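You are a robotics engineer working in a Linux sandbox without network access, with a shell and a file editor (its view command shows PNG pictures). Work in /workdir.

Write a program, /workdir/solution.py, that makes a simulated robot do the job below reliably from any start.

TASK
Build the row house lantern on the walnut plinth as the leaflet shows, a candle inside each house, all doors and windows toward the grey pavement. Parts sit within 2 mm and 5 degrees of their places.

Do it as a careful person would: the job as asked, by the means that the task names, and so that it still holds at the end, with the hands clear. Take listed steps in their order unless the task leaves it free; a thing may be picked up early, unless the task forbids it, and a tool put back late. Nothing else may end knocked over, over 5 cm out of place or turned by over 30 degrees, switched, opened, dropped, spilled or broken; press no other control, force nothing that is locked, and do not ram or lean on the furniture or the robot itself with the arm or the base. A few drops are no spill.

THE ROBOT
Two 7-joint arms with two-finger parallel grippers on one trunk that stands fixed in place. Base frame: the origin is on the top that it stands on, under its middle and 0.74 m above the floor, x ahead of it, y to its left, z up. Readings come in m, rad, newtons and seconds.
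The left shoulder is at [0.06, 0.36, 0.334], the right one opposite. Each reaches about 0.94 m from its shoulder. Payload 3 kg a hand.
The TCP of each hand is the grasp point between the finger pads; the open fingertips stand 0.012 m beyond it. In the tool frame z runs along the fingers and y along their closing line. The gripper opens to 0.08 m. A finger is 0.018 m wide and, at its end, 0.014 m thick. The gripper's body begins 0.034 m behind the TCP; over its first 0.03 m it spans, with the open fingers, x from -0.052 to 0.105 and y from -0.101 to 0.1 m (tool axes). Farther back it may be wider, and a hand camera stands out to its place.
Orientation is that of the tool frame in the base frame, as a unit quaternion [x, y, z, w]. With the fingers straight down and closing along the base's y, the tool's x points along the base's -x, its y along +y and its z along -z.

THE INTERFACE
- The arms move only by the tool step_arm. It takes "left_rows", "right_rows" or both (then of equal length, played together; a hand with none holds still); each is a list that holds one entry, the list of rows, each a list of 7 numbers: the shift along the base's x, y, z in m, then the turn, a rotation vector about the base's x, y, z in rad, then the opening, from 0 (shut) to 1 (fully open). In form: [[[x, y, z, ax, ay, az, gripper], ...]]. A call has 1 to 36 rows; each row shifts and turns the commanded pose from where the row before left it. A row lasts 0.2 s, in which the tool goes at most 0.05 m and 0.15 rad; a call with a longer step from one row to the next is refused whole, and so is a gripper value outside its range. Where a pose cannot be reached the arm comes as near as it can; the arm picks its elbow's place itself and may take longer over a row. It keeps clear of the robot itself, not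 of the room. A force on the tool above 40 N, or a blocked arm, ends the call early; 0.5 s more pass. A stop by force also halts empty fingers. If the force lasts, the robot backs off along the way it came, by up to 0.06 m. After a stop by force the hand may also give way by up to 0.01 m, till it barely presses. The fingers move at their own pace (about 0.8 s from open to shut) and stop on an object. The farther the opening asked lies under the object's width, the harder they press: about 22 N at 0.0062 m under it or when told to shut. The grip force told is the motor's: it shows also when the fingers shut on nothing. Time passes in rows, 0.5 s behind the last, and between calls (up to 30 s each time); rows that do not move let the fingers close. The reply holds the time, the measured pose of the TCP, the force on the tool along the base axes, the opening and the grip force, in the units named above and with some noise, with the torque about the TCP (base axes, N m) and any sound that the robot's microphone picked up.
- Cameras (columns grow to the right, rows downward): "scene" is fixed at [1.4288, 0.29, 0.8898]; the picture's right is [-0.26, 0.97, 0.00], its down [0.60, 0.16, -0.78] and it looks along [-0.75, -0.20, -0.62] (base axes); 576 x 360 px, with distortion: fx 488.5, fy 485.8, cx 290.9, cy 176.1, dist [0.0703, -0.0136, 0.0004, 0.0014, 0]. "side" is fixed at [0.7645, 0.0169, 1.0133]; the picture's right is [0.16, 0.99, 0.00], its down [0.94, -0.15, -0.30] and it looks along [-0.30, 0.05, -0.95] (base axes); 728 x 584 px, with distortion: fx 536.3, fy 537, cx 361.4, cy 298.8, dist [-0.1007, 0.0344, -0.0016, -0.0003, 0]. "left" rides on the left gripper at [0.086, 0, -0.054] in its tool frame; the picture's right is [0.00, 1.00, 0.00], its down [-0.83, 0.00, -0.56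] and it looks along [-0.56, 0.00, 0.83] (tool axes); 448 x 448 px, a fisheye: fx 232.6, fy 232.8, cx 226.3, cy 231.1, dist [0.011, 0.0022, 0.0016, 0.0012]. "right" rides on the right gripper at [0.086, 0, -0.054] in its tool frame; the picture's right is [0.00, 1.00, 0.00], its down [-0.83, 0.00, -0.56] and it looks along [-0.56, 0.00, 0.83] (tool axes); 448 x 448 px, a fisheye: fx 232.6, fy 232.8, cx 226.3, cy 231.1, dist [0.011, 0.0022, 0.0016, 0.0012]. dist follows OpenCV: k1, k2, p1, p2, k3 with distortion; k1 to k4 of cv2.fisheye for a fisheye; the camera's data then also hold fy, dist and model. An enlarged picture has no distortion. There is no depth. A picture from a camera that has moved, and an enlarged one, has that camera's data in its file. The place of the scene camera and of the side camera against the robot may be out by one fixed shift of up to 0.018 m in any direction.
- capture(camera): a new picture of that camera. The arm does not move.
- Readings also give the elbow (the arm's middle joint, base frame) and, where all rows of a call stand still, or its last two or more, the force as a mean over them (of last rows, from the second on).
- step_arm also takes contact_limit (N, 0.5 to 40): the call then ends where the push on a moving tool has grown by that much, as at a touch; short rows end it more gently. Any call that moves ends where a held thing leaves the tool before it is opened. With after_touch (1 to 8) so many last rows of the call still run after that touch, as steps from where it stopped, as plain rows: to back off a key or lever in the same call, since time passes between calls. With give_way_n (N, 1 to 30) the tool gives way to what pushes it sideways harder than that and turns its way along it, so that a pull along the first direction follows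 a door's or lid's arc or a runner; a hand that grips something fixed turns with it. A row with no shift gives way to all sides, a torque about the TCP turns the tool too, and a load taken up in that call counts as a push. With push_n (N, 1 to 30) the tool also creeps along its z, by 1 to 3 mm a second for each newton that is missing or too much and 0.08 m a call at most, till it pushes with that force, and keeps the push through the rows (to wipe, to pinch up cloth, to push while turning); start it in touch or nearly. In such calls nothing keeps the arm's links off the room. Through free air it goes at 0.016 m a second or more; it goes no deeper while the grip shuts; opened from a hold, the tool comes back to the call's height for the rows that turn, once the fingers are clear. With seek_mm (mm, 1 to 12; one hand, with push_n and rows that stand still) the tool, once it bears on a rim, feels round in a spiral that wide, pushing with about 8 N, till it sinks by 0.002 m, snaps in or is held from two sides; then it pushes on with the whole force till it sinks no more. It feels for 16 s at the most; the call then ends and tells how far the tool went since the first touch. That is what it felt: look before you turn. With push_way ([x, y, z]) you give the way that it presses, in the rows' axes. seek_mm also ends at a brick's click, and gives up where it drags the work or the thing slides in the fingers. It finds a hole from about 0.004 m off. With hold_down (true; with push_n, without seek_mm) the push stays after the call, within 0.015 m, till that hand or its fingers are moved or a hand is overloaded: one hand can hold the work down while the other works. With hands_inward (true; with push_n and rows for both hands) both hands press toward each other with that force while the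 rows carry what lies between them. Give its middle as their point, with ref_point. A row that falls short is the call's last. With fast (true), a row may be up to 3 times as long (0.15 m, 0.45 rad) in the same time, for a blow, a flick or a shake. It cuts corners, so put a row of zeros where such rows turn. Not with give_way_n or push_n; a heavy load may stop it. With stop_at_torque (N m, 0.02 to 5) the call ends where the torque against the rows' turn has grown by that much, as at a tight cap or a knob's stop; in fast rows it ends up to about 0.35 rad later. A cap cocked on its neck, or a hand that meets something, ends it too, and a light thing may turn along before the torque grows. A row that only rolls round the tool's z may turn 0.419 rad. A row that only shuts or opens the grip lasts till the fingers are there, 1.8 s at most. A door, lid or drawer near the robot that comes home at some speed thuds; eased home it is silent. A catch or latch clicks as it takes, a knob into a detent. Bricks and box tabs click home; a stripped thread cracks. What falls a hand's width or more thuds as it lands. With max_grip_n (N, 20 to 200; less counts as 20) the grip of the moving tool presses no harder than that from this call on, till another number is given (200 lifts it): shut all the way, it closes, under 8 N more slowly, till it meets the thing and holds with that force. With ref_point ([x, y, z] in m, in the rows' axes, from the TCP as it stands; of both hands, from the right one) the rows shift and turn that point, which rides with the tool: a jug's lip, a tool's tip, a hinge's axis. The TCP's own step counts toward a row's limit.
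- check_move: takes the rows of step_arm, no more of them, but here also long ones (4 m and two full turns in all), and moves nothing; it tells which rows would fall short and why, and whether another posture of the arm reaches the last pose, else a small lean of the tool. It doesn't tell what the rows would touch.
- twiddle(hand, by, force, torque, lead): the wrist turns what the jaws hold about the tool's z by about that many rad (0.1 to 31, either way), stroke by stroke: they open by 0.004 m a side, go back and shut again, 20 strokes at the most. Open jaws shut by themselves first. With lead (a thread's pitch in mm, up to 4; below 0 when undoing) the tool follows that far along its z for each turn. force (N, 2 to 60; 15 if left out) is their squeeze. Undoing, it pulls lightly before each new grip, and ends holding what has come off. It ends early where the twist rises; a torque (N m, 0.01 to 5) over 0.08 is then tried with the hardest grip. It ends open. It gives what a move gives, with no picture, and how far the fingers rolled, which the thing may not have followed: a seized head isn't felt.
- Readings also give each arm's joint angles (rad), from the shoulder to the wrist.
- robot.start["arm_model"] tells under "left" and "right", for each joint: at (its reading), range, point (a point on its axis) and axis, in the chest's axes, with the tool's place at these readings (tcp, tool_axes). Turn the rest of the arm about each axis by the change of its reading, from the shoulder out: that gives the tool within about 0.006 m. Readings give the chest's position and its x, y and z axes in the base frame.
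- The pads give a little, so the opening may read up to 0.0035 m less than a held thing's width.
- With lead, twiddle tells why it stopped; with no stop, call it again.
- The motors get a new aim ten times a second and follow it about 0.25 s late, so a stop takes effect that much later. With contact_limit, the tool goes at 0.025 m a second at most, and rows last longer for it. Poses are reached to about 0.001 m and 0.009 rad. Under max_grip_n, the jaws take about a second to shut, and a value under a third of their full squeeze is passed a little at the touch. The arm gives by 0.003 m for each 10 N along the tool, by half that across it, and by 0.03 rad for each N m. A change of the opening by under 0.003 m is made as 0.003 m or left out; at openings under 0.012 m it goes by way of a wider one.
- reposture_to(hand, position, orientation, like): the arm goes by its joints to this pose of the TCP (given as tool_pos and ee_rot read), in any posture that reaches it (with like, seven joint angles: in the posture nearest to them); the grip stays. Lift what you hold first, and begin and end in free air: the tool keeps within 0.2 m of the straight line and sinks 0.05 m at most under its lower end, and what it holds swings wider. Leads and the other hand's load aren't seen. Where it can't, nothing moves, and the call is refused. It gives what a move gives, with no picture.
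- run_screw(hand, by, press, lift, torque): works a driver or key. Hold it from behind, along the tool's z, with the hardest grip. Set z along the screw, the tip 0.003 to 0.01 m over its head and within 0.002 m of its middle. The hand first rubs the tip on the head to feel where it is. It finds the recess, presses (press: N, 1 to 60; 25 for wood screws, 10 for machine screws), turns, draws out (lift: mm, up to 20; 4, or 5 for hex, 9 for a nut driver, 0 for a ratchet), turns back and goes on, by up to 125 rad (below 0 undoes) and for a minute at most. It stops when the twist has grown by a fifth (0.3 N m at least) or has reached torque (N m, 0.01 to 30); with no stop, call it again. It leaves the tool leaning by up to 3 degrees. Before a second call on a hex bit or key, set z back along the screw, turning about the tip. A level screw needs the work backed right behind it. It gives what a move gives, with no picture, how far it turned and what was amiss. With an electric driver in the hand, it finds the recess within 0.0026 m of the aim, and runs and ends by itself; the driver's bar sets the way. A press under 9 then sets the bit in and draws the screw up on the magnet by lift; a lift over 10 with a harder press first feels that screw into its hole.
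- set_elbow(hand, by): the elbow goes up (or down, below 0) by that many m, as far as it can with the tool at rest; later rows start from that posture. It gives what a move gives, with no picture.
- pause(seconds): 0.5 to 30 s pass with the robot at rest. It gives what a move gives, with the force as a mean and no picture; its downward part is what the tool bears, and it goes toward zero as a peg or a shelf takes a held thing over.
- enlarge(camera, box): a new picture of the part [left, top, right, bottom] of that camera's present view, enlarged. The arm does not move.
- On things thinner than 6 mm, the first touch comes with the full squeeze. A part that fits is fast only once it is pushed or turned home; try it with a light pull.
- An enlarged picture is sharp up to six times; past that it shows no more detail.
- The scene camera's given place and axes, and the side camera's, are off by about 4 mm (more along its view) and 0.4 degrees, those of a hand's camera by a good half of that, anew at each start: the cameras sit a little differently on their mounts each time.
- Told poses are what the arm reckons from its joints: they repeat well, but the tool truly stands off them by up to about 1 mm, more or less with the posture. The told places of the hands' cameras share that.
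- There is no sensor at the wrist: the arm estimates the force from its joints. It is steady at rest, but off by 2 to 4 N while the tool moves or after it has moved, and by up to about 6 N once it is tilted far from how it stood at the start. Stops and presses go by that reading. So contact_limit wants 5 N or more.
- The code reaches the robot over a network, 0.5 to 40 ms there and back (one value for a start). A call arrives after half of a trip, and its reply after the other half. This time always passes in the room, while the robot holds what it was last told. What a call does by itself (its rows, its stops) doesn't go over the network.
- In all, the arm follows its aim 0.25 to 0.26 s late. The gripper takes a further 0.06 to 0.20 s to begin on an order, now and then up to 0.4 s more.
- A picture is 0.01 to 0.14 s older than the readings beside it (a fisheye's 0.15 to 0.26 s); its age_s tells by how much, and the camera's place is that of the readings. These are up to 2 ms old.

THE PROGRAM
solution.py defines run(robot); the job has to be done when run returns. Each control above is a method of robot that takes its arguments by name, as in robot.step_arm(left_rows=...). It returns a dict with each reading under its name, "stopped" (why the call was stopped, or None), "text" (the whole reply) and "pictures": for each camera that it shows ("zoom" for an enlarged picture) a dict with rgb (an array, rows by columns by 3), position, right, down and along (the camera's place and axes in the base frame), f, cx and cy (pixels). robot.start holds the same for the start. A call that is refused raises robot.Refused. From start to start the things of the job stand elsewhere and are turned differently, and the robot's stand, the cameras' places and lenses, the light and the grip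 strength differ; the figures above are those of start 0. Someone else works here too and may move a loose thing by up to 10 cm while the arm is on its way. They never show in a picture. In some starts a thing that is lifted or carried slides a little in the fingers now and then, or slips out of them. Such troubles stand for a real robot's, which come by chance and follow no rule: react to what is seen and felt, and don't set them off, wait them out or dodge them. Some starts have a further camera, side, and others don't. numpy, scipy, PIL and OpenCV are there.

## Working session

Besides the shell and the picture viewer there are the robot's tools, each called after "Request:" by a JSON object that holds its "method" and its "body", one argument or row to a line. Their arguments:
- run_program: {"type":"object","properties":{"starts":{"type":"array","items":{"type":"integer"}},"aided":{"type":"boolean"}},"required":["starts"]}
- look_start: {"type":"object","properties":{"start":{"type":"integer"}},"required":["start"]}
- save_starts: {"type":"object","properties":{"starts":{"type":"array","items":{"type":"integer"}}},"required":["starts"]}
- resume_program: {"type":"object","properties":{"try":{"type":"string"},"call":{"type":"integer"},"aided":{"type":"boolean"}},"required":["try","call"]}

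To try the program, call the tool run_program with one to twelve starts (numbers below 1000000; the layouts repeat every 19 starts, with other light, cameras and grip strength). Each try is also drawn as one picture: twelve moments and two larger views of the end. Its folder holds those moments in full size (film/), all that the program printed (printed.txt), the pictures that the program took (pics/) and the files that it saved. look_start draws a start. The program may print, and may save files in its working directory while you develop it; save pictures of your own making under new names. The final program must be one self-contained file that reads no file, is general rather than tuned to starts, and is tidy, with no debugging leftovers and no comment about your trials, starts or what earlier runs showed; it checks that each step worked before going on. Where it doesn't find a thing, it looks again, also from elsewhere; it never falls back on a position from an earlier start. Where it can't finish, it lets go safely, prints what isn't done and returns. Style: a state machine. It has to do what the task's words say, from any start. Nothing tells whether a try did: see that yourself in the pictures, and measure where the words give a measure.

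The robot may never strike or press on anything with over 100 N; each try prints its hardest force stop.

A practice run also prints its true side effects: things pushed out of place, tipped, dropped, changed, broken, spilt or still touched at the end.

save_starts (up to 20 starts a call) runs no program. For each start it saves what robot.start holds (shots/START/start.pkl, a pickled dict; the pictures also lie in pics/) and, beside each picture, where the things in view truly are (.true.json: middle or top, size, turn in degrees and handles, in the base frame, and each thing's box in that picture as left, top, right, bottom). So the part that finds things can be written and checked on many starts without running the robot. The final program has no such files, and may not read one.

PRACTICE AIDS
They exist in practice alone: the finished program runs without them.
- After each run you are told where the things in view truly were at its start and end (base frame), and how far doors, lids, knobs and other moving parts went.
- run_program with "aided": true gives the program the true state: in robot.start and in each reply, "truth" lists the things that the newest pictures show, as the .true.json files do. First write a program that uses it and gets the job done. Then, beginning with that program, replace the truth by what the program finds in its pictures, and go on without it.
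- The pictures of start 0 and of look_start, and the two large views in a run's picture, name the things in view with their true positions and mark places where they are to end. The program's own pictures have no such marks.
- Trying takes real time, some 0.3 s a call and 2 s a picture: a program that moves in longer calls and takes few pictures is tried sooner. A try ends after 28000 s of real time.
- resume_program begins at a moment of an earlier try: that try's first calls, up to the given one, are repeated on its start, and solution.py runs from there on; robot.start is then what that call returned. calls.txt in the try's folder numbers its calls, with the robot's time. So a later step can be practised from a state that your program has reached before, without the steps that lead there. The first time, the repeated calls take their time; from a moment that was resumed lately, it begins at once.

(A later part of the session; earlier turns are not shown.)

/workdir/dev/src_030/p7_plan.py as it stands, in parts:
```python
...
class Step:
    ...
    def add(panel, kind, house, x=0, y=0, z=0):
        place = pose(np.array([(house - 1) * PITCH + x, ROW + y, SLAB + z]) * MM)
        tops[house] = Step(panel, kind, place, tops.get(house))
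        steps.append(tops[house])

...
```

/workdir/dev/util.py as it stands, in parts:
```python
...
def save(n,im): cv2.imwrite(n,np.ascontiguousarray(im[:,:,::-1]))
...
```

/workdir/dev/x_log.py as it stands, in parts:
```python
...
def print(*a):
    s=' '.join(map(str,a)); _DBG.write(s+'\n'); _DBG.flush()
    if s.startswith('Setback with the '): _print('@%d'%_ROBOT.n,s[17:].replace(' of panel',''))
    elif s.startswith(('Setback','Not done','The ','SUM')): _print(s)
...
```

View /workdir/runs/031_start200/film.png

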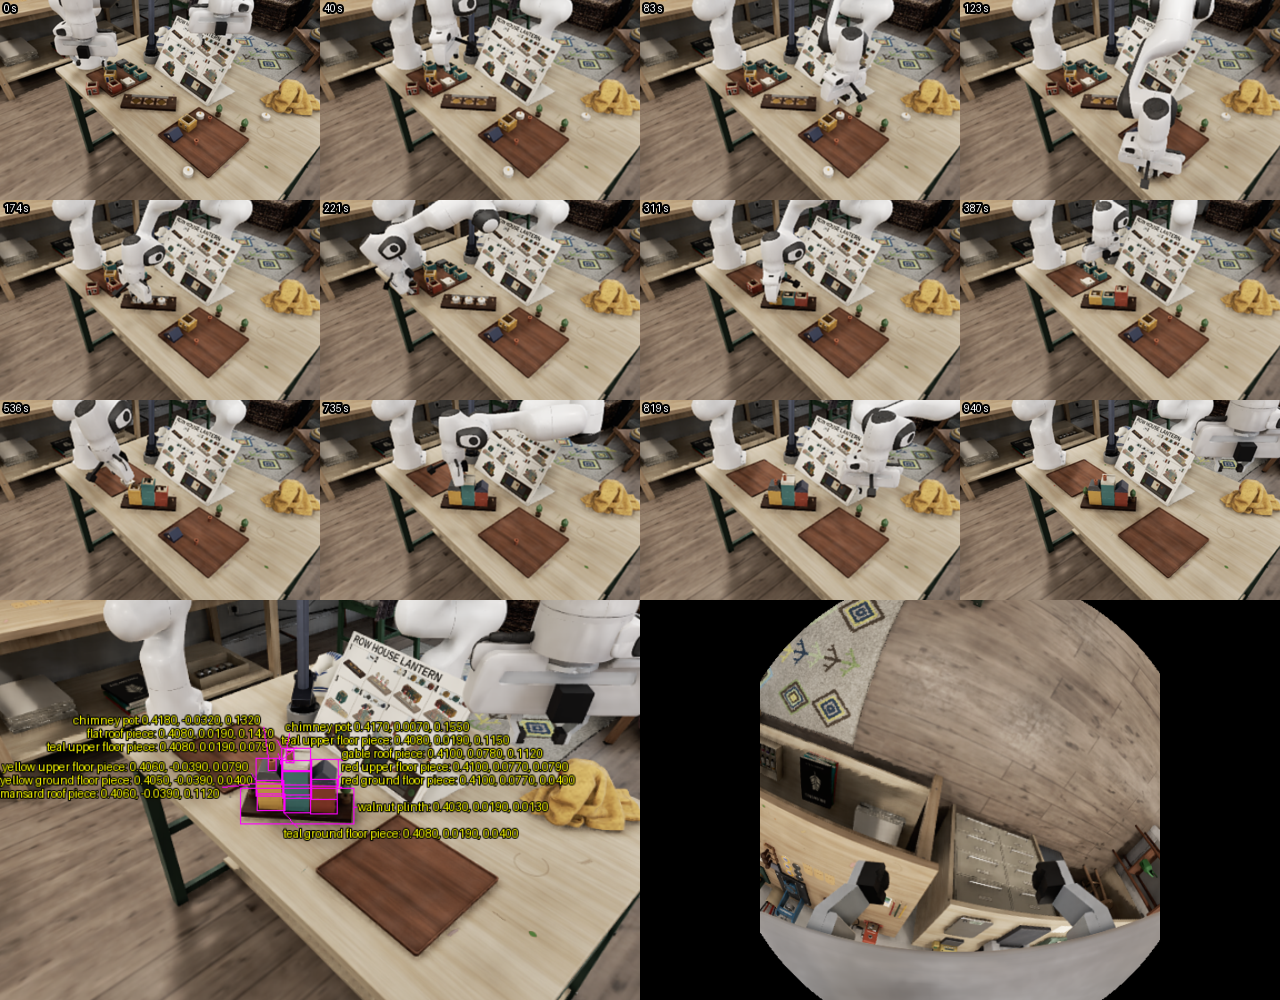

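```bash
cd /workdir/dev; cat > chk.py <<'E'
import sys, numpy as np
# order: plinth, candle, rg, ru, gable, candle, tg, tu, tu, flat, pot, candle, yg, yu, mansard, pot   (x y z yaw, mm and degrees)
N='P c rg ru ga c tg tu tu fl p c yg yu ma p'.split()
G={'c':[(-58.5,5,32),(0,5,32),(58.5,5,32)],'rg':[(-58.5,5,40)],'ru':[(-58.5,5,79)],'ga':[(-58.5,5,112)],'tg':[(0,5,40)],'tu':[(0,5,79),(0,5,115)],'fl':[(0,5,142)],
   'p':[(12,15,155),(50.5,17,132)],'yg':[(58.5,5,40)],'yu':[(58.5,5,79)],'ma':[(58.5,5,112)]}
for line in open(sys.argv[1]):
    if not line.strip(): continue
    name,rest=line.split(':'); T=np.array([[float(v) for v in t.split()] for t in rest.split(';')]); assert T.shape==(16,4),name
    best=None
    for dy in np.linspace(-.5,.5,11):   # the plinth's turn is told to a degree only
        a=np.radians(T[0,3]+dy); R=np.array([[np.cos(a),np.sin(a)],[-np.sin(a),np.cos(a)]]); D=[]; used=set()
        for n,t in zip(N[1:],T[1:]):
            p=np.append(R@(t[:2]-T[0,:2]),t[2]); g=min(G[n],key=lambda g:np.linalg.norm(p-g)); used.add((n,g)); D.append(p-g)
        D=np.array(D); s=(D[:,:2]**2).sum()
        if best is None or s<best[0]: best=s,D,len(used)
    _,D,u=best; d=np.hypot(D[:,0],D[:,1]); yaw=[abs((t[3]-T[0,3]+180)%360-180) for n,t in zip(N[1:],T[1:]) if n not in 'cp']
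    print(name,'places filled',u,'of 15; worst shift %.1f mm (%s), mean %.1f; worst height %.0f mm; worst turn %.0f deg'%(d.max(),N[1+d.argmax()],d.mean(),abs(D[:,2]).max(),max(yaw)))
E
cat > end31.txt <<'E'
200:403 19 13 -92;410 77 32 0;410 77 40 -92;410 77 79 -92;410 78 112 -92;406 -40 32 0;408 19 40 -92;408 19 79 -93;408 19 115 -93;408 19 142 -93;417 7 155 0;408 19 32 0;405 -39 40 -92;406 -39 79 -92;406 -39 112 -92;418 -32 132 0
201:427 -24 13 103;435 -81 32 0;435 -81 40 103;435 -82 79 103;436 -82 112 103;422 -24 32 0;422 -25 40 103;422 -25 79 103;422 -24 115 103;422 -25 142 103;410 -16 155 0;410 32 32 0;409 32 40 103;410 32 79 103;409 32 112 102;399 22 132 0
202:405 -17 13 120;431 -71 32 0;431 -70 40 120;431 -71 79 121;431 -70 112 121;401 -19 32 0;401 -19 40 120;401 -19 115 120;401 -19 79 120;401 -20 142 121;387 -14 155 0;372 30 32 0;372 31 40 120;371 31 79 121;371 31 112 120;365 18 132 0
203:388 56 13 -167;446 63 32 0;446 63 40 -167;447 63 79 -167;447 62 112 -167;389 50 32 0;390 50 40 -168;389 51 79 -167;389 50 115 -167;390 50 142 -168;380 38 155 0;333 38 32 0;332 38 40 -167;332 38 79 -168;332 37 112 -168;342 28 132 0
204:406 23 13 156;456 -5 32 0;457 -5 40 156;458 -5 79 156;458 -6 112 156;351 42 32 0;403 18 40 156;403 19 79 156;404 19 115 156;404 19 142 156;353 28 132 0;404 19 32 0;351 43 40 156;350 43 79 156;350 43 112 155;389 14 155 0
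205:412 -5 13 -76;403 52 32 0;403 53 40 -76;403 53 79 -76;403 53 112 -76;417 -4 32 0;417 -4 40 -76;418 -4 79 -76;417 -4 115 -76;417 -4 142 -76;441 -51 132 0;431 -61 32 0;431 -61 40 -76;431 -61 79 -76;432 -61 112 -76;430 -14 155 0
206:432 25 13 -14;377 43 32 0;376 44 40 -14;376 44 79 -14;377 44 112 -14;490 15 32 0;432 29 40 -14;432 30 79 -14;433 30 115 -14;432 30 142 -15;485 29 132 0;433 29 32 0;490 15 40 -14;490 16 79 -14;490 15 112 -14;447 36 155 0
207:428 48 13 -49;394 95 32 0;393 95 40 -49;394 95 79 -49;393 95 112 -49;432 52 32 0;432 52 40 -49;432 52 79 -49;432 52 115 -49;432 52 142 -49;474 21 132 0;470 8 32 0;471 8 40 -48;471 8 79 -49;471 8 112 -48;447 50 155 0
208:422 18 13 -15;367 38 32 0;367 38 40 -15;367 38 79 -15;368 38 112 -15;423 23 32 0;423 23 40 -15;423 23 79 -15;423 23 115 -15;423 23 142 -15;475 21 132 0;479 8 32 0;479 8 40 -15;480 8 79 -15;480 8 112 -15;437 29 155 0
209:474 -14 13 170;531 -28 32 0;531 -29 40 170;532 -28 79 170;532 -29 112 170;474 -19 32 0;474 -19 40 170;473 -18 79 170;473 -18 115 170;473 -18 142 170;423 -22 132 0;416 -10 32 0;417 -9 40 170;416 -9 79 170;417 -9 112 170;460 -26 155 0
E
python3 chk.py end31.txt; ls ../runs/031_start200/pics | tail -10
cat > last.py <<'E'
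import sys,glob
from PIL import Image, ImageDraw
runs=sys.argv[2:]; S=320; out=Image.new('RGB',(S*4,S*len(runs)))
for i,r in enumerate(runs):
    fs=sorted(glob.glob(f'/workdir/runs/{r}/pics/*zoom*.png'),key=lambda f:int(f.split('/')[-1].split('_')[0]))[-4:]
    for j,f in enumerate(fs): out.paste(Image.open(f).convert('RGB').resize((S,S),Image.LANCZOS),(j*S,i*S))
    ImageDraw.Draw(out).text((4,i*S+4),r,fill=(255,255,0))
out.save(sys.argv[1])
E
python3 last.py /tmp/l1.png 031_start20{0,1,2,3,4}; python3 last.py /tmp/l2.png 031_start20{5,6,7,8,9}
```

```text
200 places filled 15 of 15; worst shift 1.1 mm (yg), mean 0.4; worst height 0 mm; worst turn 1 deg
201 places filled 15 of 15; worst shift 1.2 mm (c), mean 0.6; worst height 0 mm; worst turn 1 deg
202 places filled 15 of 15; worst shift 1.3 mm (c), mean 0.7; worst height 0 mm; worst turn 1 deg
203 places filled 15 of 15; worst shift 2.0 mm (ga), mean 1.0; worst height 0 mm; worst turn 1 deg
204 places filled 15 of 15; worst shift 1.4 mm (c), mean 0.7; worst height 0 mm; worst turn 1 deg
205 places filled 15 of 15; worst shift 1.2 mm (ma), mean 0.6; worst height 0 mm; worst turn 0 deg
206 places filled 15 of 15; worst shift 1.5 mm (tg), mean 0.7; worst height 0 mm; worst turn 1 deg
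207 places filled 15 of 15; worst shift 1.1 mm (p), mean 0.7; worst height 0 mm; worst turn 1 deg
208 places filled 15 of 15; worst shift 1.2 mm (ga), mean 0.5; worst height 0 mm; worst turn 0 deg
209 places filled 15 of 15; worst shift 1.7 mm (p), mean 1.0; worst height 0 mm; worst turn 0 deg
796_zoom.json
796_zoom.png
801_zoom.json
801_zoom.png
806_zoom.json
806_zoom.png
810_zoom.json
810_zoom.png
814_zoom.json
814_zoom.png
```

View /tmp/l1.png

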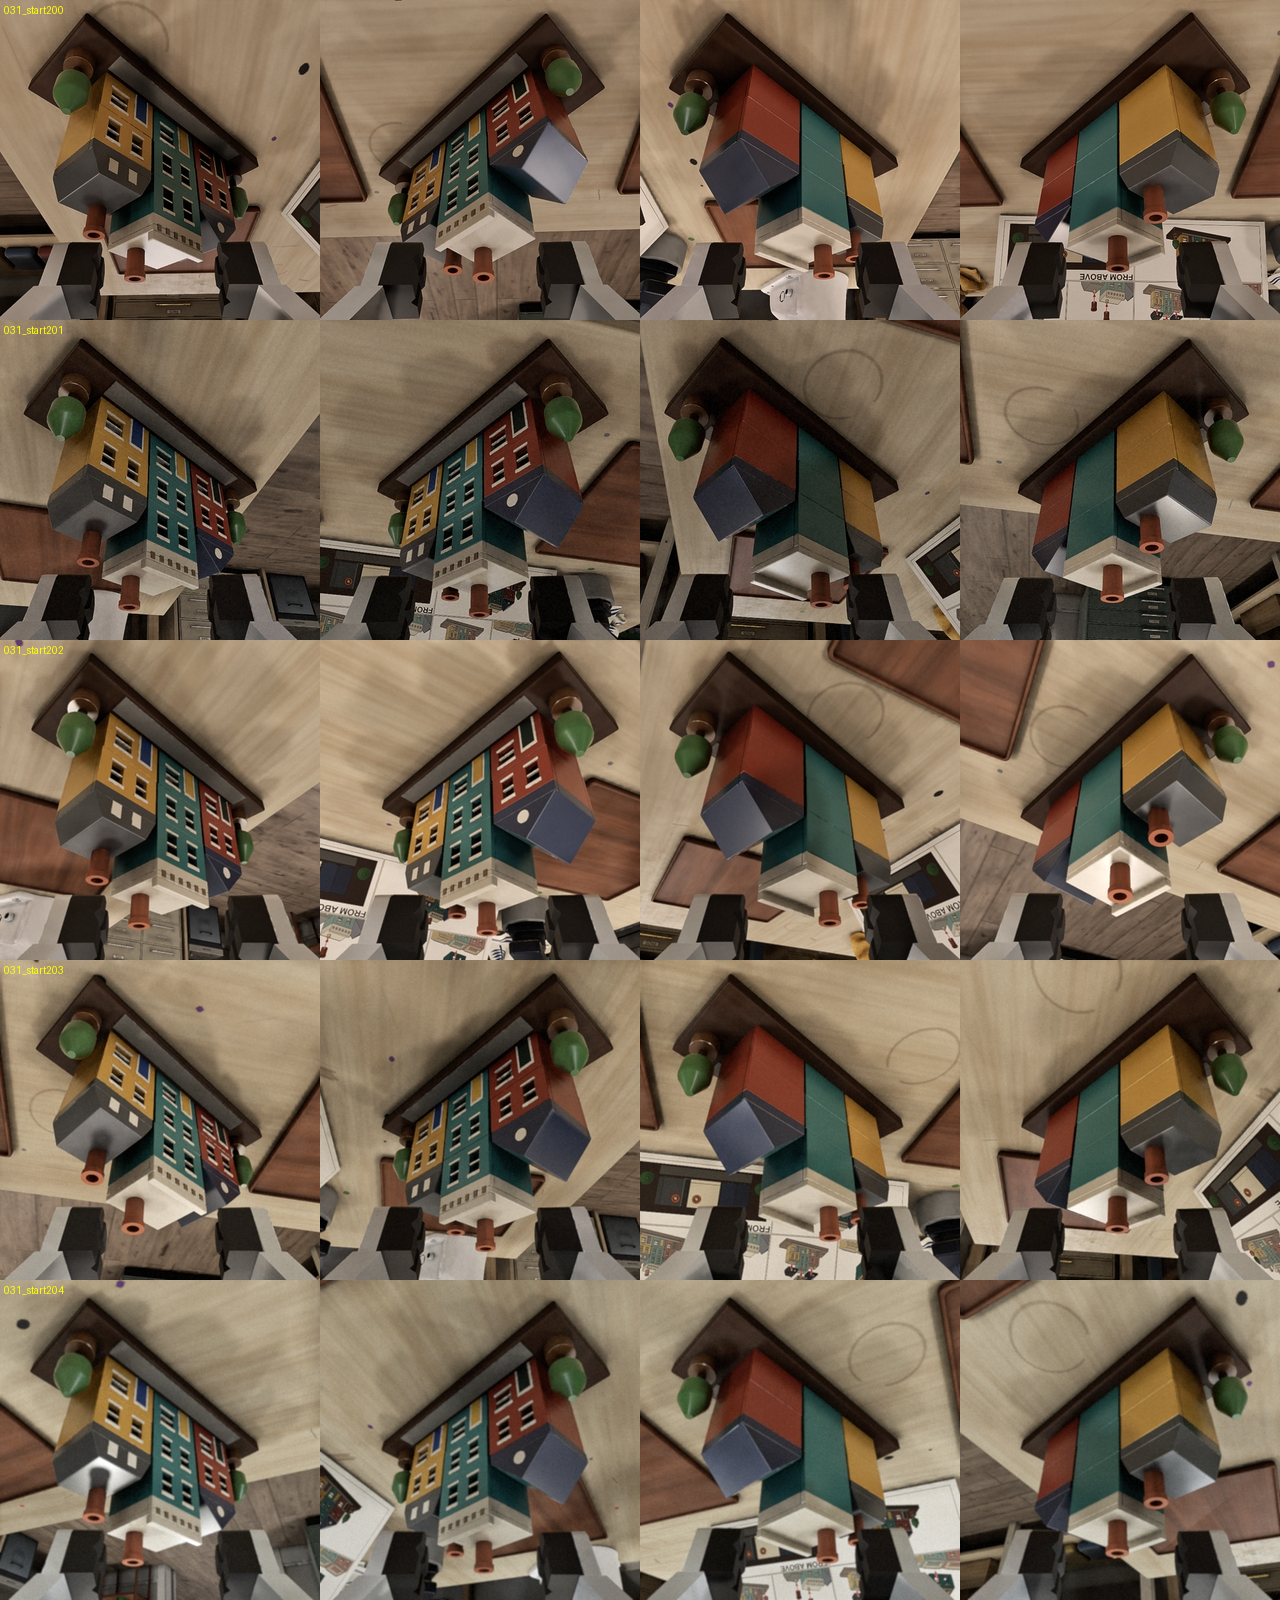

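View /tmp/l2.png

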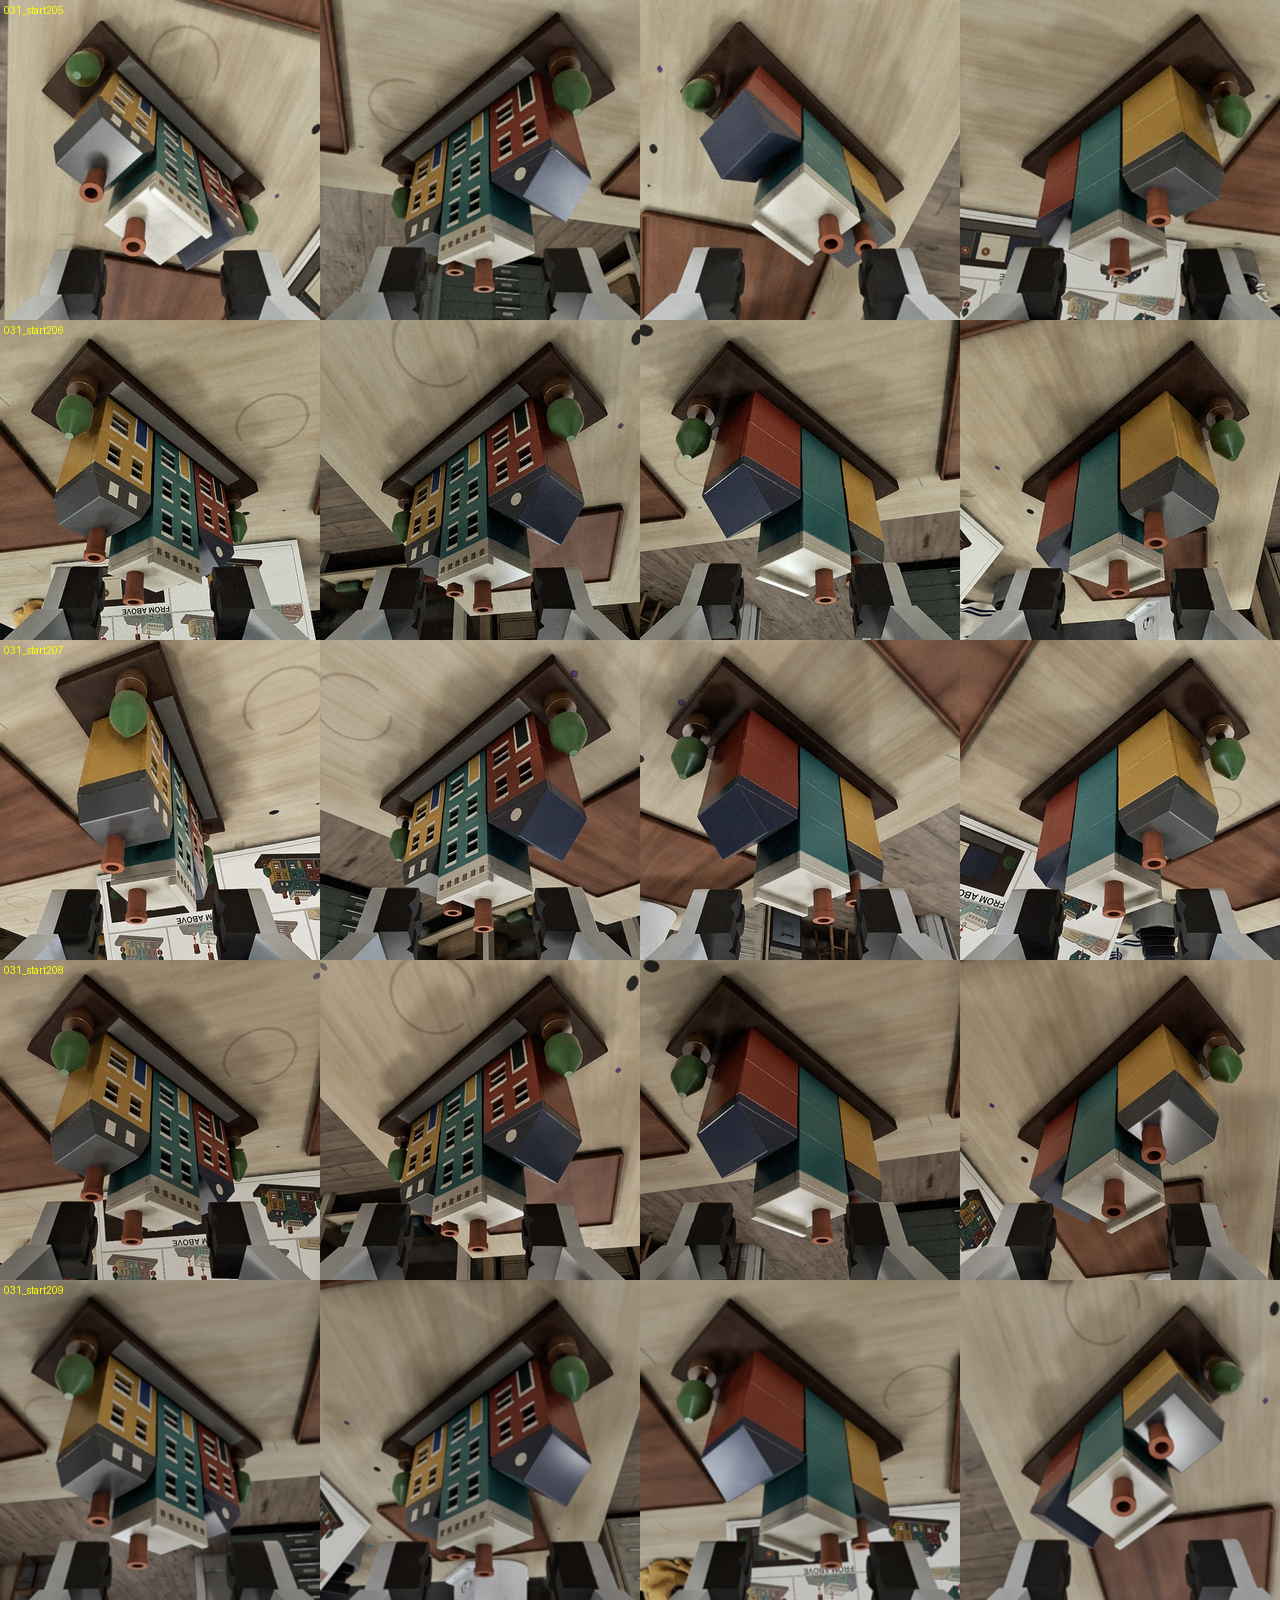

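Request:
{"method": "run_program", "body": {
  "starts": [210,211,212,213,214,215,216,217,218]
}}

```text
start 210: the program ran to its end; ended at 1111 s after 859 calls; force stops 0; side effects: none; picture: runs/032_start210/film.png
truly, at the start (base frame, m): walnut plinth middle [0.426, 0.013, 0.013], turned -95.0 degrees; battery candle middle [0.521, 0.21, 0.021], turned 43.0 degrees; red ground floor piece middle [0.283, -0.255, 0.029], turned 45.0 degrees; red upper floor piece middle [0.341, -0.196, 0.026], turned 44.0 degrees; gable roof piece middle [0.634, 0.097, 0.023], turned 46.0 degrees; battery candle middle [0.704, 0.187, 0.021], turned -172.0 degrees; teal ground floor piece middle [0.168, -0.257, 0.029], turned 42.0 degrees; teal upper floor piece middle [0.228, -0.083, 0.026], turned 42.0 degrees; teal upper floor piece middle [0.17, -0.141, 0.026], turned 47.0 degrees; flat roof piece middle [0.285, -0.139, 0.017], turned 44.0 degrees; chimney pot middle [0.643, 0.339, 0.016], turned -16.0 degrees; battery candle middle [0.734, 0.085, 0.016], turned -24.0 degrees; yellow ground floor piece middle [0.226, -0.198, 0.029], turned 45.0 degrees; yellow upper floor piece middle [0.578, 0.153, 0.026], turned 47.0 degrees; mansard roof piece middle [0.111, -0.2, 0.023], turned 45.0 degrees; chimney pot middle [0.679, 0.136, 0.016], turned 73.0 degrees
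truly, at the end (base frame, m): walnut plinth middle [0.426, 0.013, 0.013], turned -95.0 degrees; battery candle middle [0.436, 0.071, 0.032], turned 32.0 degrees; red ground floor piece middle [0.436, 0.071, 0.04], turned -95.0 degrees; red upper floor piece middle [0.436, 0.072, 0.079], turned -95.0 degrees; gable roof piece middle [0.436, 0.072, 0.112], turned -95.0 degrees; battery candle middle [0.427, -0.045, 0.032], turned 152.0 degrees; teal ground floor piece middle [0.431, 0.013, 0.04], turned -95.0 degrees; teal upper floor piece middle [0.431, 0.013, 0.079], turned -95.0 degrees; teal upper floor piece middle [0.431, 0.012, 0.115], turned -95.0 degrees; flat roof piece middle [0.431, 0.013, 0.142], turned -95.0 degrees; chimney pot middle [0.44, 0.0, 0.155], turned -1.0 degrees; battery candle middle [0.431, 0.013, 0.032], turned -48.0 degrees; yellow ground floor piece middle [0.426, -0.045, 0.04], turned -95.0 degrees; yellow upper floor piece middle [0.426, -0.045, 0.079], turned -95.0 degrees; mansard roof piece middle [0.427, -0.045, 0.112], turned -94.0 degrees; chimney pot middle [0.439, -0.038, 0.132], turned 25.0 degrees
Setback with the chimney pot of panel 7: the fingers do not hold it
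Setback with the chimney pot of panel 7: the part has gone
The lantern is built.

start 211: the program ran to its end; ended at 1111 s after 918 calls; force stops 0; side effects: none; picture: runs/032_start211/film.png
truly, at the start (base frame, m): walnut plinth middle [0.444, 0.038, 0.013], turned -11.0 degrees; battery candle middle [0.507, 0.247, 0.021], turned 47.0 degrees; red ground floor piece middle [0.274, -0.308, 0.024], turned -21.0 degrees; red upper floor piece middle [0.306, -0.161, 0.026], turned 44.0 degrees; gable roof piece middle [0.626, 0.14, 0.023], turned 49.0 degrees; battery candle middle [0.521, 0.406, 0.016], turned -77.0 degrees; teal ground floor piece middle [0.132, -0.221, 0.029], turned 42.0 degrees; teal upper floor piece middle [0.193, -0.047, 0.026], turned 42.0 degrees; teal upper floor piece middle [0.134, -0.106, 0.026], turned 47.0 degrees; flat roof piece middle [0.25, -0.104, 0.017], turned 44.0 degrees; chimney pot middle [0.562, 0.273, 0.016], turned 162.0 degrees; battery candle middle [0.606, 0.367, 0.021], turned -158.0 degrees; yellow ground floor piece middle [0.211, -0.245, 0.029], turned -136.0 degrees; yellow upper floor piece middle [0.566, 0.193, 0.026], turned 50.0 degrees; mansard roof piece middle [0.076, -0.165, 0.023], turned 45.0 degrees; chimney pot middle [0.659, 0.281, 0.016], turned 49.0 degrees
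truly, at the end (base frame, m): walnut plinth middle [0.444, 0.037, 0.013], turned -11.0 degrees; battery candle middle [0.389, 0.053, 0.032], turned 11.0 degrees; red ground floor piece middle [0.388, 0.053, 0.04], turned -11.0 degrees; red upper floor piece middle [0.389, 0.053, 0.079], turned -11.0 degrees; gable roof piece middle [0.389, 0.054, 0.112], turned -11.0 degrees; battery candle middle [0.502, 0.031, 0.032], turned -112.0 degrees; teal ground floor piece middle [0.445, 0.042, 0.04], turned -11.0 degrees; teal upper floor piece middle [0.445, 0.043, 0.079], turned -11.0 degrees; teal upper floor piece middle [0.444, 0.043, 0.115], turned -11.0 degrees; flat roof piece middle [0.444, 0.043, 0.142], turned -11.0 degrees; chimney pot middle [0.498, 0.044, 0.132], turned 150.0 degrees; battery candle middle [0.445, 0.042, 0.032], turned -170.0 degrees; yellow ground floor piece middle [0.502, 0.032, 0.04], turned -11.0 degrees; yellow upper floor piece middle [0.503, 0.031, 0.079], turned -12.0 degrees; mansard roof piece middle [0.503, 0.031, 0.112], turned -11.0 degrees; chimney pot middle [0.458, 0.05, 0.155], turned 15.0 degrees
Setback with the gable roof of panel 6: it is 1.7 mm and 0.2 degrees off
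Setback with the tree of panel 8: there is no way to carry it
Setback with the tree of panel 8: a part is set aside
The lantern is built.

start 212: the program ran to its end; ended at 1116 s after 874 calls; force stops 0; side effects: none; picture: runs/032_start212/film.png
truly, at the start (base frame, m): walnut plinth middle [0.455, 0.016, 0.013], turned -31.0 degrees; battery candle middle [0.486, 0.245, 0.021], turned 43.0 degrees; red ground floor piece middle [0.24, -0.208, 0.029], turned 48.0 degrees; red upper floor piece middle [0.296, -0.147, 0.026], turned 47.0 degrees; gable roof piece middle [0.599, 0.132, 0.023], turned 46.0 degrees; battery candle middle [0.672, 0.219, 0.021], turned -153.0 degrees; teal ground floor piece middle [0.181, -0.253, 0.029], turned 130.0 degrees; teal upper floor piece middle [0.178, -0.039, 0.026], turned 45.0 degrees; teal upper floor piece middle [0.122, -0.1, 0.026], turned 50.0 degrees; flat roof piece middle [0.237, -0.093, 0.017], turned 46.0 degrees; chimney pot middle [0.511, 0.312, 0.016], turned -100.0 degrees; battery candle middle [0.526, 0.404, 0.016], turned -150.0 degrees; yellow ground floor piece middle [0.305, -0.279, 0.024], turned -63.0 degrees; yellow upper floor piece middle [0.542, 0.189, 0.026], turned 47.0 degrees; mansard roof piece middle [0.066, -0.162, 0.023], turned 47.0 degrees; chimney pot middle [0.668, 0.28, 0.016], turned 111.0 degrees
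truly, at the end (base frame, m): walnut plinth middle [0.455, 0.016, 0.013], turned -31.0 degrees; battery candle middle [0.407, 0.051, 0.032], turned 19.0 degrees; red ground floor piece middle [0.407, 0.05, 0.04], turned -31.0 degrees; red upper floor piece middle [0.407, 0.05, 0.079], turned -30.0 degrees; gable roof piece middle [0.407, 0.051, 0.112], turned -30.0 degrees; battery candle middle [0.457, 0.021, 0.032], turned -177.0 degrees; teal ground floor piece middle [0.457, 0.021, 0.04], turned -31.0 degrees; teal upper floor piece middle [0.457, 0.021, 0.079], turned -31.0 degrees; teal upper floor piece middle [0.456, 0.021, 0.115], turned -31.0 degrees; flat roof piece middle [0.457, 0.021, 0.142], turned -30.0 degrees; chimney pot middle [0.506, 0.005, 0.132], turned -137.0 degrees; battery candle middle [0.507, -0.009, 0.032], turned 174.0 degrees; yellow ground floor piece middle [0.507, -0.009, 0.04], turned -31.0 degrees; yellow upper floor piece middle [0.507, -0.009, 0.079], turned -31.0 degrees; mansard roof piece middle [0.507, -0.009, 0.112], turned -30.0 degrees; chimney pot middle [0.472, 0.024, 0.155], turned 134.0 degrees
Setback with the teal ground floor of panel 3: a part is set aside
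Setback with the teal ground floor of panel 3: the fingers do not hold it
Setback with the teal ground floor of panel 3: the part has gone
The lantern is built.

start 213: the program ran to its end; ended at 1059 s after 867 calls; force stops 0; side effects: none; picture: runs/032_start213/film.png
truly, at the start (base frame, m): walnut plinth middle [0.427, -0.018, 0.013], turned 114.0 degrees; battery candle middle [0.486, 0.245, 0.021], turned 43.0 degrees; red ground floor piece middle [0.223, -0.257, 0.029], turned -125.0 degrees; red upper floor piece middle [0.306, -0.161, 0.026], turned 44.0 degrees; gable roof piece middle [0.599, 0.132, 0.023], turned 46.0 degrees; battery candle middle [0.696, 0.123, 0.016], turned 126.0 degrees; teal ground floor piece middle [0.132, -0.221, 0.029], turned 42.0 degrees; teal upper floor piece middle [0.193, -0.047, 0.026], turned 42.0 degrees; teal upper floor piece middle [0.134, -0.106, 0.026], turned 47.0 degrees; flat roof piece middle [0.25, -0.104, 0.017], turned 44.0 degrees; chimney pot middle [0.463, 0.316, 0.011], turned 72.0 degrees; battery candle middle [0.585, 0.353, 0.021], turned 105.0 degrees; yellow ground floor piece middle [0.191, -0.163, 0.029], turned 45.0 degrees; yellow upper floor piece middle [0.542, 0.189, 0.026], turned 47.0 degrees; mansard roof piece middle [0.076, -0.165, 0.023], turned 45.0 degrees; chimney pot middle [0.512, 0.386, 0.011], turned -54.0 degrees
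truly, at the end (base frame, m): walnut plinth middle [0.428, -0.018, 0.013], turned 115.0 degrees; battery candle middle [0.424, -0.02, 0.032], turned -4.0 degrees; red ground floor piece middle [0.448, -0.073, 0.04], turned 115.0 degrees; red upper floor piece middle [0.448, -0.073, 0.079], turned 115.0 degrees; gable roof piece middle [0.448, -0.074, 0.112], turned 115.0 degrees; battery candle middle [0.447, -0.073, 0.032], turned 104.0 degrees; teal ground floor piece middle [0.423, -0.02, 0.04], turned 115.0 degrees; teal upper floor piece middle [0.423, -0.02, 0.079], turned 114.0 degrees; teal upper floor piece middle [0.423, -0.02, 0.115], turned 114.0 degrees; flat roof piece middle [0.423, -0.02, 0.142], turned 114.0 degrees; chimney pot middle [0.392, 0.021, 0.132], turned -96.0 degrees; battery candle middle [0.399, 0.033, 0.032], turned -54.0 degrees; yellow ground floor piece middle [0.399, 0.033, 0.04], turned 115.0 degrees; yellow upper floor piece middle [0.399, 0.033, 0.079], turned 114.0 degrees; mansard roof piece middle [0.399, 0.033, 0.112], turned 115.0 degrees; chimney pot middle [0.409, -0.013, 0.155], turned -126.0 degrees
Setback with the yellow upper floor of panel 4: stopped in row 5 (left hand): the held thing left the tool; the commanded pose is now the measured one
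The lantern is built.

start 214: the program ran to its end; ended at 1042 s after 820 calls; force stops 0; side effects: none; picture: runs/032_start214/film.png
truly, at the start (base frame, m): walnut plinth middle [0.436, -0.001, 0.013], turned -66.0 degrees; battery candle middle [0.486, 0.245, 0.021], turned 43.0 degrees; red ground floor piece middle [0.252, -0.206, 0.029], turned 49.0 degrees; red upper floor piece middle [0.307, -0.143, 0.026], turned 48.0 degrees; gable roof piece middle [0.599, 0.132, 0.023], turned 46.0 degrees; battery candle middle [0.571, 0.266, 0.021], turned -129.0 degrees; teal ground floor piece middle [0.137, -0.215, 0.029], turned 46.0 degrees; teal upper floor piece middle [0.187, -0.038, 0.026], turned 46.0 degrees; teal upper floor piece middle [0.132, -0.1, 0.026], turned 51.0 degrees; flat roof piece middle [0.247, -0.091, 0.017], turned 47.0 degrees; chimney pot middle [0.506, 0.286, 0.016], turned -75.0 degrees; battery candle middle [0.77, 0.205, 0.016], turned -39.0 degrees; yellow ground floor piece middle [0.283, -0.281, 0.024], turned 49.0 degrees; yellow upper floor piece middle [0.542, 0.189, 0.026], turned 47.0 degrees; mansard roof piece middle [0.077, -0.162, 0.023], turned 49.0 degrees; chimney pot middle [0.553, 0.389, 0.011], turned 45.0 degrees
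truly, at the end (base frame, m): walnut plinth middle [0.436, -0.001, 0.013], turned -66.0 degrees; battery candle middle [0.417, 0.054, 0.032], turned 8.0 degrees; red ground floor piece middle [0.417, 0.054, 0.04], turned -66.0 degrees; red upper floor piece middle [0.417, 0.054, 0.079], turned -66.0 degrees; gable roof piece middle [0.417, 0.054, 0.112], turned -66.0 degrees; battery candle middle [0.441, 0.001, 0.032], turned 159.0 degrees; teal ground floor piece middle [0.441, 0.001, 0.04], turned -66.0 degrees; teal upper floor piece middle [0.441, 0.001, 0.079], turned -66.0 degrees; teal upper floor piece middle [0.441, 0.001, 0.115], turned -66.0 degrees; flat roof piece middle [0.441, 0.001, 0.142], turned -66.0 degrees; chimney pot middle [0.473, -0.04, 0.132], turned -87.0 degrees; battery candle middle [0.465, -0.052, 0.032], turned -63.0 degrees; yellow ground floor piece middle [0.465, -0.052, 0.04], turned -66.0 degrees; yellow upper floor piece middle [0.465, -0.053, 0.079], turned -66.0 degrees; mansard roof piece middle [0.466, -0.053, 0.112], turned -66.0 degrees; chimney pot middle [0.455, -0.005, 0.155], turned 81.0 degrees
Setback with the tree of panel 8: there is no way down
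Setback with the tree of panel 8: there is no way down
Setback with the tree of panel 8: it does not go down
The lantern is built.

start 215: the program ran to its end; ended at 1976 s after 1308 calls; force stops 0; side effects: none; picture: runs/032_start215/film.png
truly, at the start (base frame, m): walnut plinth middle [0.417, 0.037, 0.013], turned 118.0 degrees; battery candle middle [0.518, 0.202, 0.021], turned 54.0 degrees; red ground floor piece middle [0.178, -0.28, 0.029], turned -129.0 degrees; red upper floor piece middle [0.296, -0.153, 0.026], turned 43.0 degrees; gable roof piece middle [0.649, 0.111, 0.023], turned 56.0 degrees; battery candle middle [0.647, 0.204, 0.021], turned -51.0 degrees; teal ground floor piece middle [0.12, -0.209, 0.029], turned 41.0 degrees; teal upper floor piece middle [0.185, -0.037, 0.026], turned 41.0 degrees; teal upper floor piece middle [0.125, -0.094, 0.026], turned 46.0 degrees; flat roof piece middle [0.24, -0.095, 0.017], turned 42.0 degrees; chimney pot middle [0.662, 0.253, 0.016], turned -19.0 degrees; battery candle middle [0.699, 0.144, 0.021], turned -173.0 degrees; yellow ground floor piece middle [0.18, -0.152, 0.029], turned 43.0 degrees; yellow upper floor piece middle [0.584, 0.156, 0.026], turned 57.0 degrees; mansard roof piece middle [0.065, -0.151, 0.023], turned 43.0 degrees; chimney pot middle [0.564, 0.234, 0.016], turned 152.0 degrees
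truly, at the end (base frame, m): walnut plinth middle [0.417, 0.037, 0.013], turned 118.0 degrees; battery candle middle [0.44, -0.016, 0.032], turned 31.0 degrees; red ground floor piece middle [0.178, -0.249, 0.029], turned -129.0 degrees; red upper floor piece middle [0.296, -0.153, 0.026], turned 43.0 degrees; gable roof piece middle [0.65, 0.111, 0.023], turned 56.0 degrees; battery candle middle [0.413, 0.034, 0.032], turned -87.0 degrees; teal ground floor piece middle [0.12, -0.209, 0.029], turned 41.0 degrees; teal upper floor piece middle [0.185, -0.037, 0.026], turned 41.0 degrees; teal upper floor piece middle [0.397, 0.217, 0.021], turned 91.0 degrees; flat roof piece middle [0.24, -0.095, 0.017], turned 42.0 degrees; chimney pot middle [0.662, 0.253, 0.016], turned -19.0 degrees; battery candle middle [0.385, 0.086, 0.032], turned 151.0 degrees; yellow ground floor piece middle [0.386, 0.086, 0.04], turned 118.0 degrees; yellow upper floor piece middle [0.584, 0.156, 0.026], turned 57.0 degrees; mansard roof piece middle [0.277, 0.037, 0.018], turned -47.0 degrees; chimney pot middle [0.564, 0.234, 0.016], turned 152.0 degrees
Setback with the red ground floor of panel 3: the hand met something
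Setback with the red ground floor of panel 3: a part is set aside
Setback with the red ground floor of panel 3: there is no way to grip it
Setback with the teal ground floor of panel 3: a part is set aside
Setback with the teal ground floor of panel 3: a part is set aside
Setback with the teal ground floor of panel 3: there is no way to grip it
Setback with the yellow ground floor of panel 3: it found no way there; nothing moved
Setback with the yellow ground floor of panel 3: a part is set aside
Setback with the red ground floor of panel 3: there is no way to grip it
Setback with the red ground floor of panel 3: there is no way to grip it
Setback with the red ground floor of panel 3: there is no way to grip it
Setback with the teal ground floor of panel 3: there is no way to grip it
Setback with the teal ground floor of panel 3: there is no way to grip it
Setback with the teal ground floor of panel 3: there is no way to grip it
Setback with the red ground floor of panel 3: there is no way to grip it
Setback with the red ground floor of panel 3: there is no way to grip it
Setback with the red ground floor of panel 3: there is no way to grip it
Setback with the teal ground floor of panel 3: there is no way to grip it
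Setback with the teal ground floor of panel 3: there is no way to grip it
Setback with the teal ground floor of panel 3: there is no way to grip it
Setback with the red ground floor of panel 3: there is no way to grip it
Setback with the teal ground floor of panel 3: there is no way to grip it
Not done: the red ground floor of panel 3, the teal ground floor of panel 3, the red upper floor of panel 4, the teal upper floor of panel 4, the yellow upper floor of panel 4, the teal upper floor of panel 5, the gable roof of panel 6, the mansard roof of panel 6, the flat roof of panel 6, the chimney pot of panel 7, the chimney pot of panel 7, the tree of panel 8, the tree of panel 8

start 216: the program ran to its end; ended at 1038 s after 834 calls; force stops 0; side effects: none; picture: runs/032_start216/film.png
truly, at the start (base frame, m): walnut plinth middle [0.447, -0.04, 0.013], turned 150.0 degrees; battery candle middle [0.521, 0.21, 0.021], turned 43.0 degrees; red ground floor piece middle [0.283, -0.255, 0.029], turned 45.0 degrees; red upper floor piece middle [0.341, -0.196, 0.026], turned 44.0 degrees; gable roof piece middle [0.634, 0.097, 0.023], turned 46.0 degrees; battery candle middle [0.709, 0.063, 0.016], turned -48.0 degrees; teal ground floor piece middle [0.21, -0.286, 0.029], turned -148.0 degrees; teal upper floor piece middle [0.228, -0.083, 0.026], turned 42.0 degrees; teal upper floor piece middle [0.17, -0.141, 0.026], turned 47.0 degrees; flat roof piece middle [0.285, -0.139, 0.017], turned 44.0 degrees; chimney pot middle [0.773, 0.141, 0.011], turned -98.0 degrees; battery candle middle [0.53, 0.345, 0.016], turned -179.0 degrees; yellow ground floor piece middle [0.226, -0.198, 0.029], turned 45.0 degrees; yellow upper floor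 piece middle [0.578, 0.153, 0.026], turned 47.0 degrees; mansard roof piece middle [0.111, -0.2, 0.023], turned 45.0 degrees; chimney pot middle [0.687, 0.216, 0.016], turned -118.0 degrees
truly, at the end (base frame, m): walnut plinth middle [0.447, -0.04, 0.013], turned 150.0 degrees; battery candle middle [0.444, -0.045, 0.032], turned 8.0 degrees; red ground floor piece middle [0.495, -0.074, 0.04], turned 150.0 degrees; red upper floor piece middle [0.496, -0.074, 0.079], turned 150.0 degrees; gable roof piece middle [0.496, -0.074, 0.112], turned 150.0 degrees; battery candle middle [0.495, -0.074, 0.032], turned -73.0 degrees; teal ground floor piece middle [0.445, -0.045, 0.04], turned 150.0 degrees; teal upper floor piece middle [0.445, -0.044, 0.079], turned 150.0 degrees; teal upper floor piece middle [0.444, -0.044, 0.115], turned 150.0 degrees; flat roof piece middle [0.444, -0.044, 0.142], turned 151.0 degrees; chimney pot middle [0.429, -0.047, 0.155], turned -98.0 degrees; battery candle middle [0.394, -0.015, 0.032], turned 133.0 degrees; yellow ground floor piece middle [0.394, -0.016, 0.04], turned 150.0 degrees; yellow upper floor piece middle [0.394, -0.015, 0.079], turned 150.0 degrees; mansard roof piece middle [0.394, -0.015, 0.112], turned 150.0 degrees; chimney pot middle [0.395, -0.03, 0.132], turned -161.0 degrees
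Setback with the flat roof of panel 6: it is 1.2 mm and 0.7 degrees off
The lantern is built.

start 217: the program ran to its end; ended at 1046 s after 839 calls; force stops 0; side effects: none; picture: runs/032_start217/film.png
truly, at the start (base frame, m): walnut plinth middle [0.435, 0.005, 0.013], turned -128.0 degrees; battery candle middle [0.486, 0.245, 0.021], turned 43.0 degrees; red ground floor piece middle [0.247, -0.219, 0.029], turned 45.0 degrees; red upper floor piece middle [0.306, -0.161, 0.026], turned 44.0 degrees; gable roof piece middle [0.599, 0.132, 0.023], turned 46.0 degrees; battery candle middle [0.588, 0.28, 0.021], turned -95.0 degrees; teal ground floor piece middle [0.146, -0.244, 0.029], turned -26.0 degrees; teal upper floor piece middle [0.193, -0.047, 0.026], turned 42.0 degrees; teal upper floor piece middle [0.134, -0.106, 0.026], turned 47.0 degrees; flat roof piece middle [0.25, -0.104, 0.017], turned 44.0 degrees; chimney pot middle [0.572, 0.378, 0.016], turned 102.0 degrees; battery candle middle [0.658, 0.191, 0.021], turned 48.0 degrees; yellow ground floor piece middle [0.191, -0.163, 0.029], turned 45.0 degrees; yellow upper floor piece middle [0.542, 0.189, 0.026], turned 47.0 degrees; mansard roof piece middle [0.076, -0.165, 0.023], turned 45.0 degrees; chimney pot middle [0.747, 0.17, 0.011], turned 82.0 degrees
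truly, at the end (base frame, m): walnut plinth middle [0.435, 0.005, 0.013], turned -128.0 degrees; battery candle middle [0.475, 0.047, 0.032], turned 20.0 degrees; red ground floor piece middle [0.475, 0.047, 0.04], turned -129.0 degrees; red upper floor piece middle [0.475, 0.047, 0.079], turned -128.0 degrees; gable roof piece middle [0.475, 0.047, 0.112], turned -128.0 degrees; battery candle middle [0.403, -0.044, 0.032], turned -143.0 degrees; teal ground floor piece middle [0.439, 0.002, 0.04], turned -128.0 degrees; teal upper floor piece middle [0.439, 0.002, 0.079], turned -129.0 degrees; teal upper floor piece middle [0.439, 0.001, 0.115], turned -129.0 degrees; flat roof piece middle [0.439, 0.001, 0.142], turned -129.0 degrees; chimney pot middle [0.439, -0.015, 0.155], turned 6.0 degrees; battery candle middle [0.439, 0.001, 0.032], turned 36.0 degrees; yellow ground floor piece middle [0.403, -0.044, 0.04], turned -128.0 degrees; yellow upper floor piece middle [0.403, -0.045, 0.079], turned -128.0 degrees; mansard roof piece middle [0.403, -0.045, 0.112], turned -129.0 degrees; chimney pot middle [0.416, -0.046, 0.132], turned 130.0 degrees
Setback with the teal ground floor of panel 3: a part is set aside
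Setback with the mansard roof of panel 6: a part is set aside
The lantern is built.

start 218: the program ran to its end; ended at 1063 s after 879 calls; force stops 0; side effects: none; picture: runs/032_start218/film.png
truly, at the start (base frame, m): walnut plinth middle [0.404, -0.089, 0.013], turned 136.0 degrees; battery candle middle [0.521, 0.21, 0.021], turned 43.0 degrees; red ground floor piece middle [0.165, -0.252, 0.029], turned 34.0 degrees; red upper floor piece middle [0.342, -0.196, 0.026], turned 44.0 degrees; gable roof piece middle [0.634, 0.097, 0.023], turned 46.0 degrees; battery candle middle [0.523, 0.334, 0.016], turned 42.0 degrees; teal ground floor piece middle [0.219, -0.313, 0.029], turned 70.0 degrees; teal upper floor piece middle [0.228, -0.083, 0.026], turned 42.0 degrees; teal upper floor piece middle [0.17, -0.141, 0.026], turned 47.0 degrees; flat roof piece middle [0.285, -0.139, 0.017], turned 44.0 degrees; chimney pot middle [0.665, 0.139, 0.016], turned 79.0 degrees; battery candle middle [0.68, 0.284, 0.021], turned 135.0 degrees; yellow ground floor piece middle [0.226, -0.198, 0.029], turned 45.0 degrees; yellow upper floor piece middle [0.578, 0.153, 0.026], turned 47.0 degrees; mansard roof piece middle [0.111, -0.2, 0.023], turned 45.0 degrees; chimney pot middle [0.702, 0.224, 0.016], turned -50.0 degrees
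truly, at the end (base frame, m): walnut plinth middle [0.404, -0.089, 0.013], turned 136.0 degrees; battery candle middle [0.4, -0.093, 0.032], turned 10.0 degrees; red ground floor piece middle [0.442, -0.133, 0.04], turned 135.0 degrees; red upper floor piece middle [0.442, -0.133, 0.079], turned 136.0 degrees; gable roof piece middle [0.442, -0.134, 0.112], turned 136.0 degrees; battery candle middle [0.441, -0.133, 0.032], turned -5.0 degrees; teal ground floor piece middle [0.4, -0.093, 0.04], turned 135.0 degrees; teal upper floor piece middle [0.4, -0.092, 0.079], turned 136.0 degrees; teal upper floor piece middle [0.4, -0.093, 0.115], turned 136.0 degrees; flat roof piece middle [0.4, -0.092, 0.142], turned 136.0 degrees; chimney pot middle [0.355, -0.065, 0.132], turned 64.0 degrees; battery candle middle [0.359, -0.052, 0.032], turned 75.0 degrees; yellow ground floor piece middle [0.359, -0.052, 0.04], turned 135.0 degrees; yellow upper floor piece middle [0.359, -0.051, 0.079], turned 135.0 degrees; mansard roof piece middle [0.359, -0.051, 0.112], turned 135.0 degrees; chimney pot middle [0.384, -0.091, 0.155], turned -37.0 degrees
Setback with the candle of panel 2: the fingers do not hold it
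Setback with the candle of panel 2: the part has gone
Setback with the flat roof of panel 6: it does not go down
The lantern is built.
```

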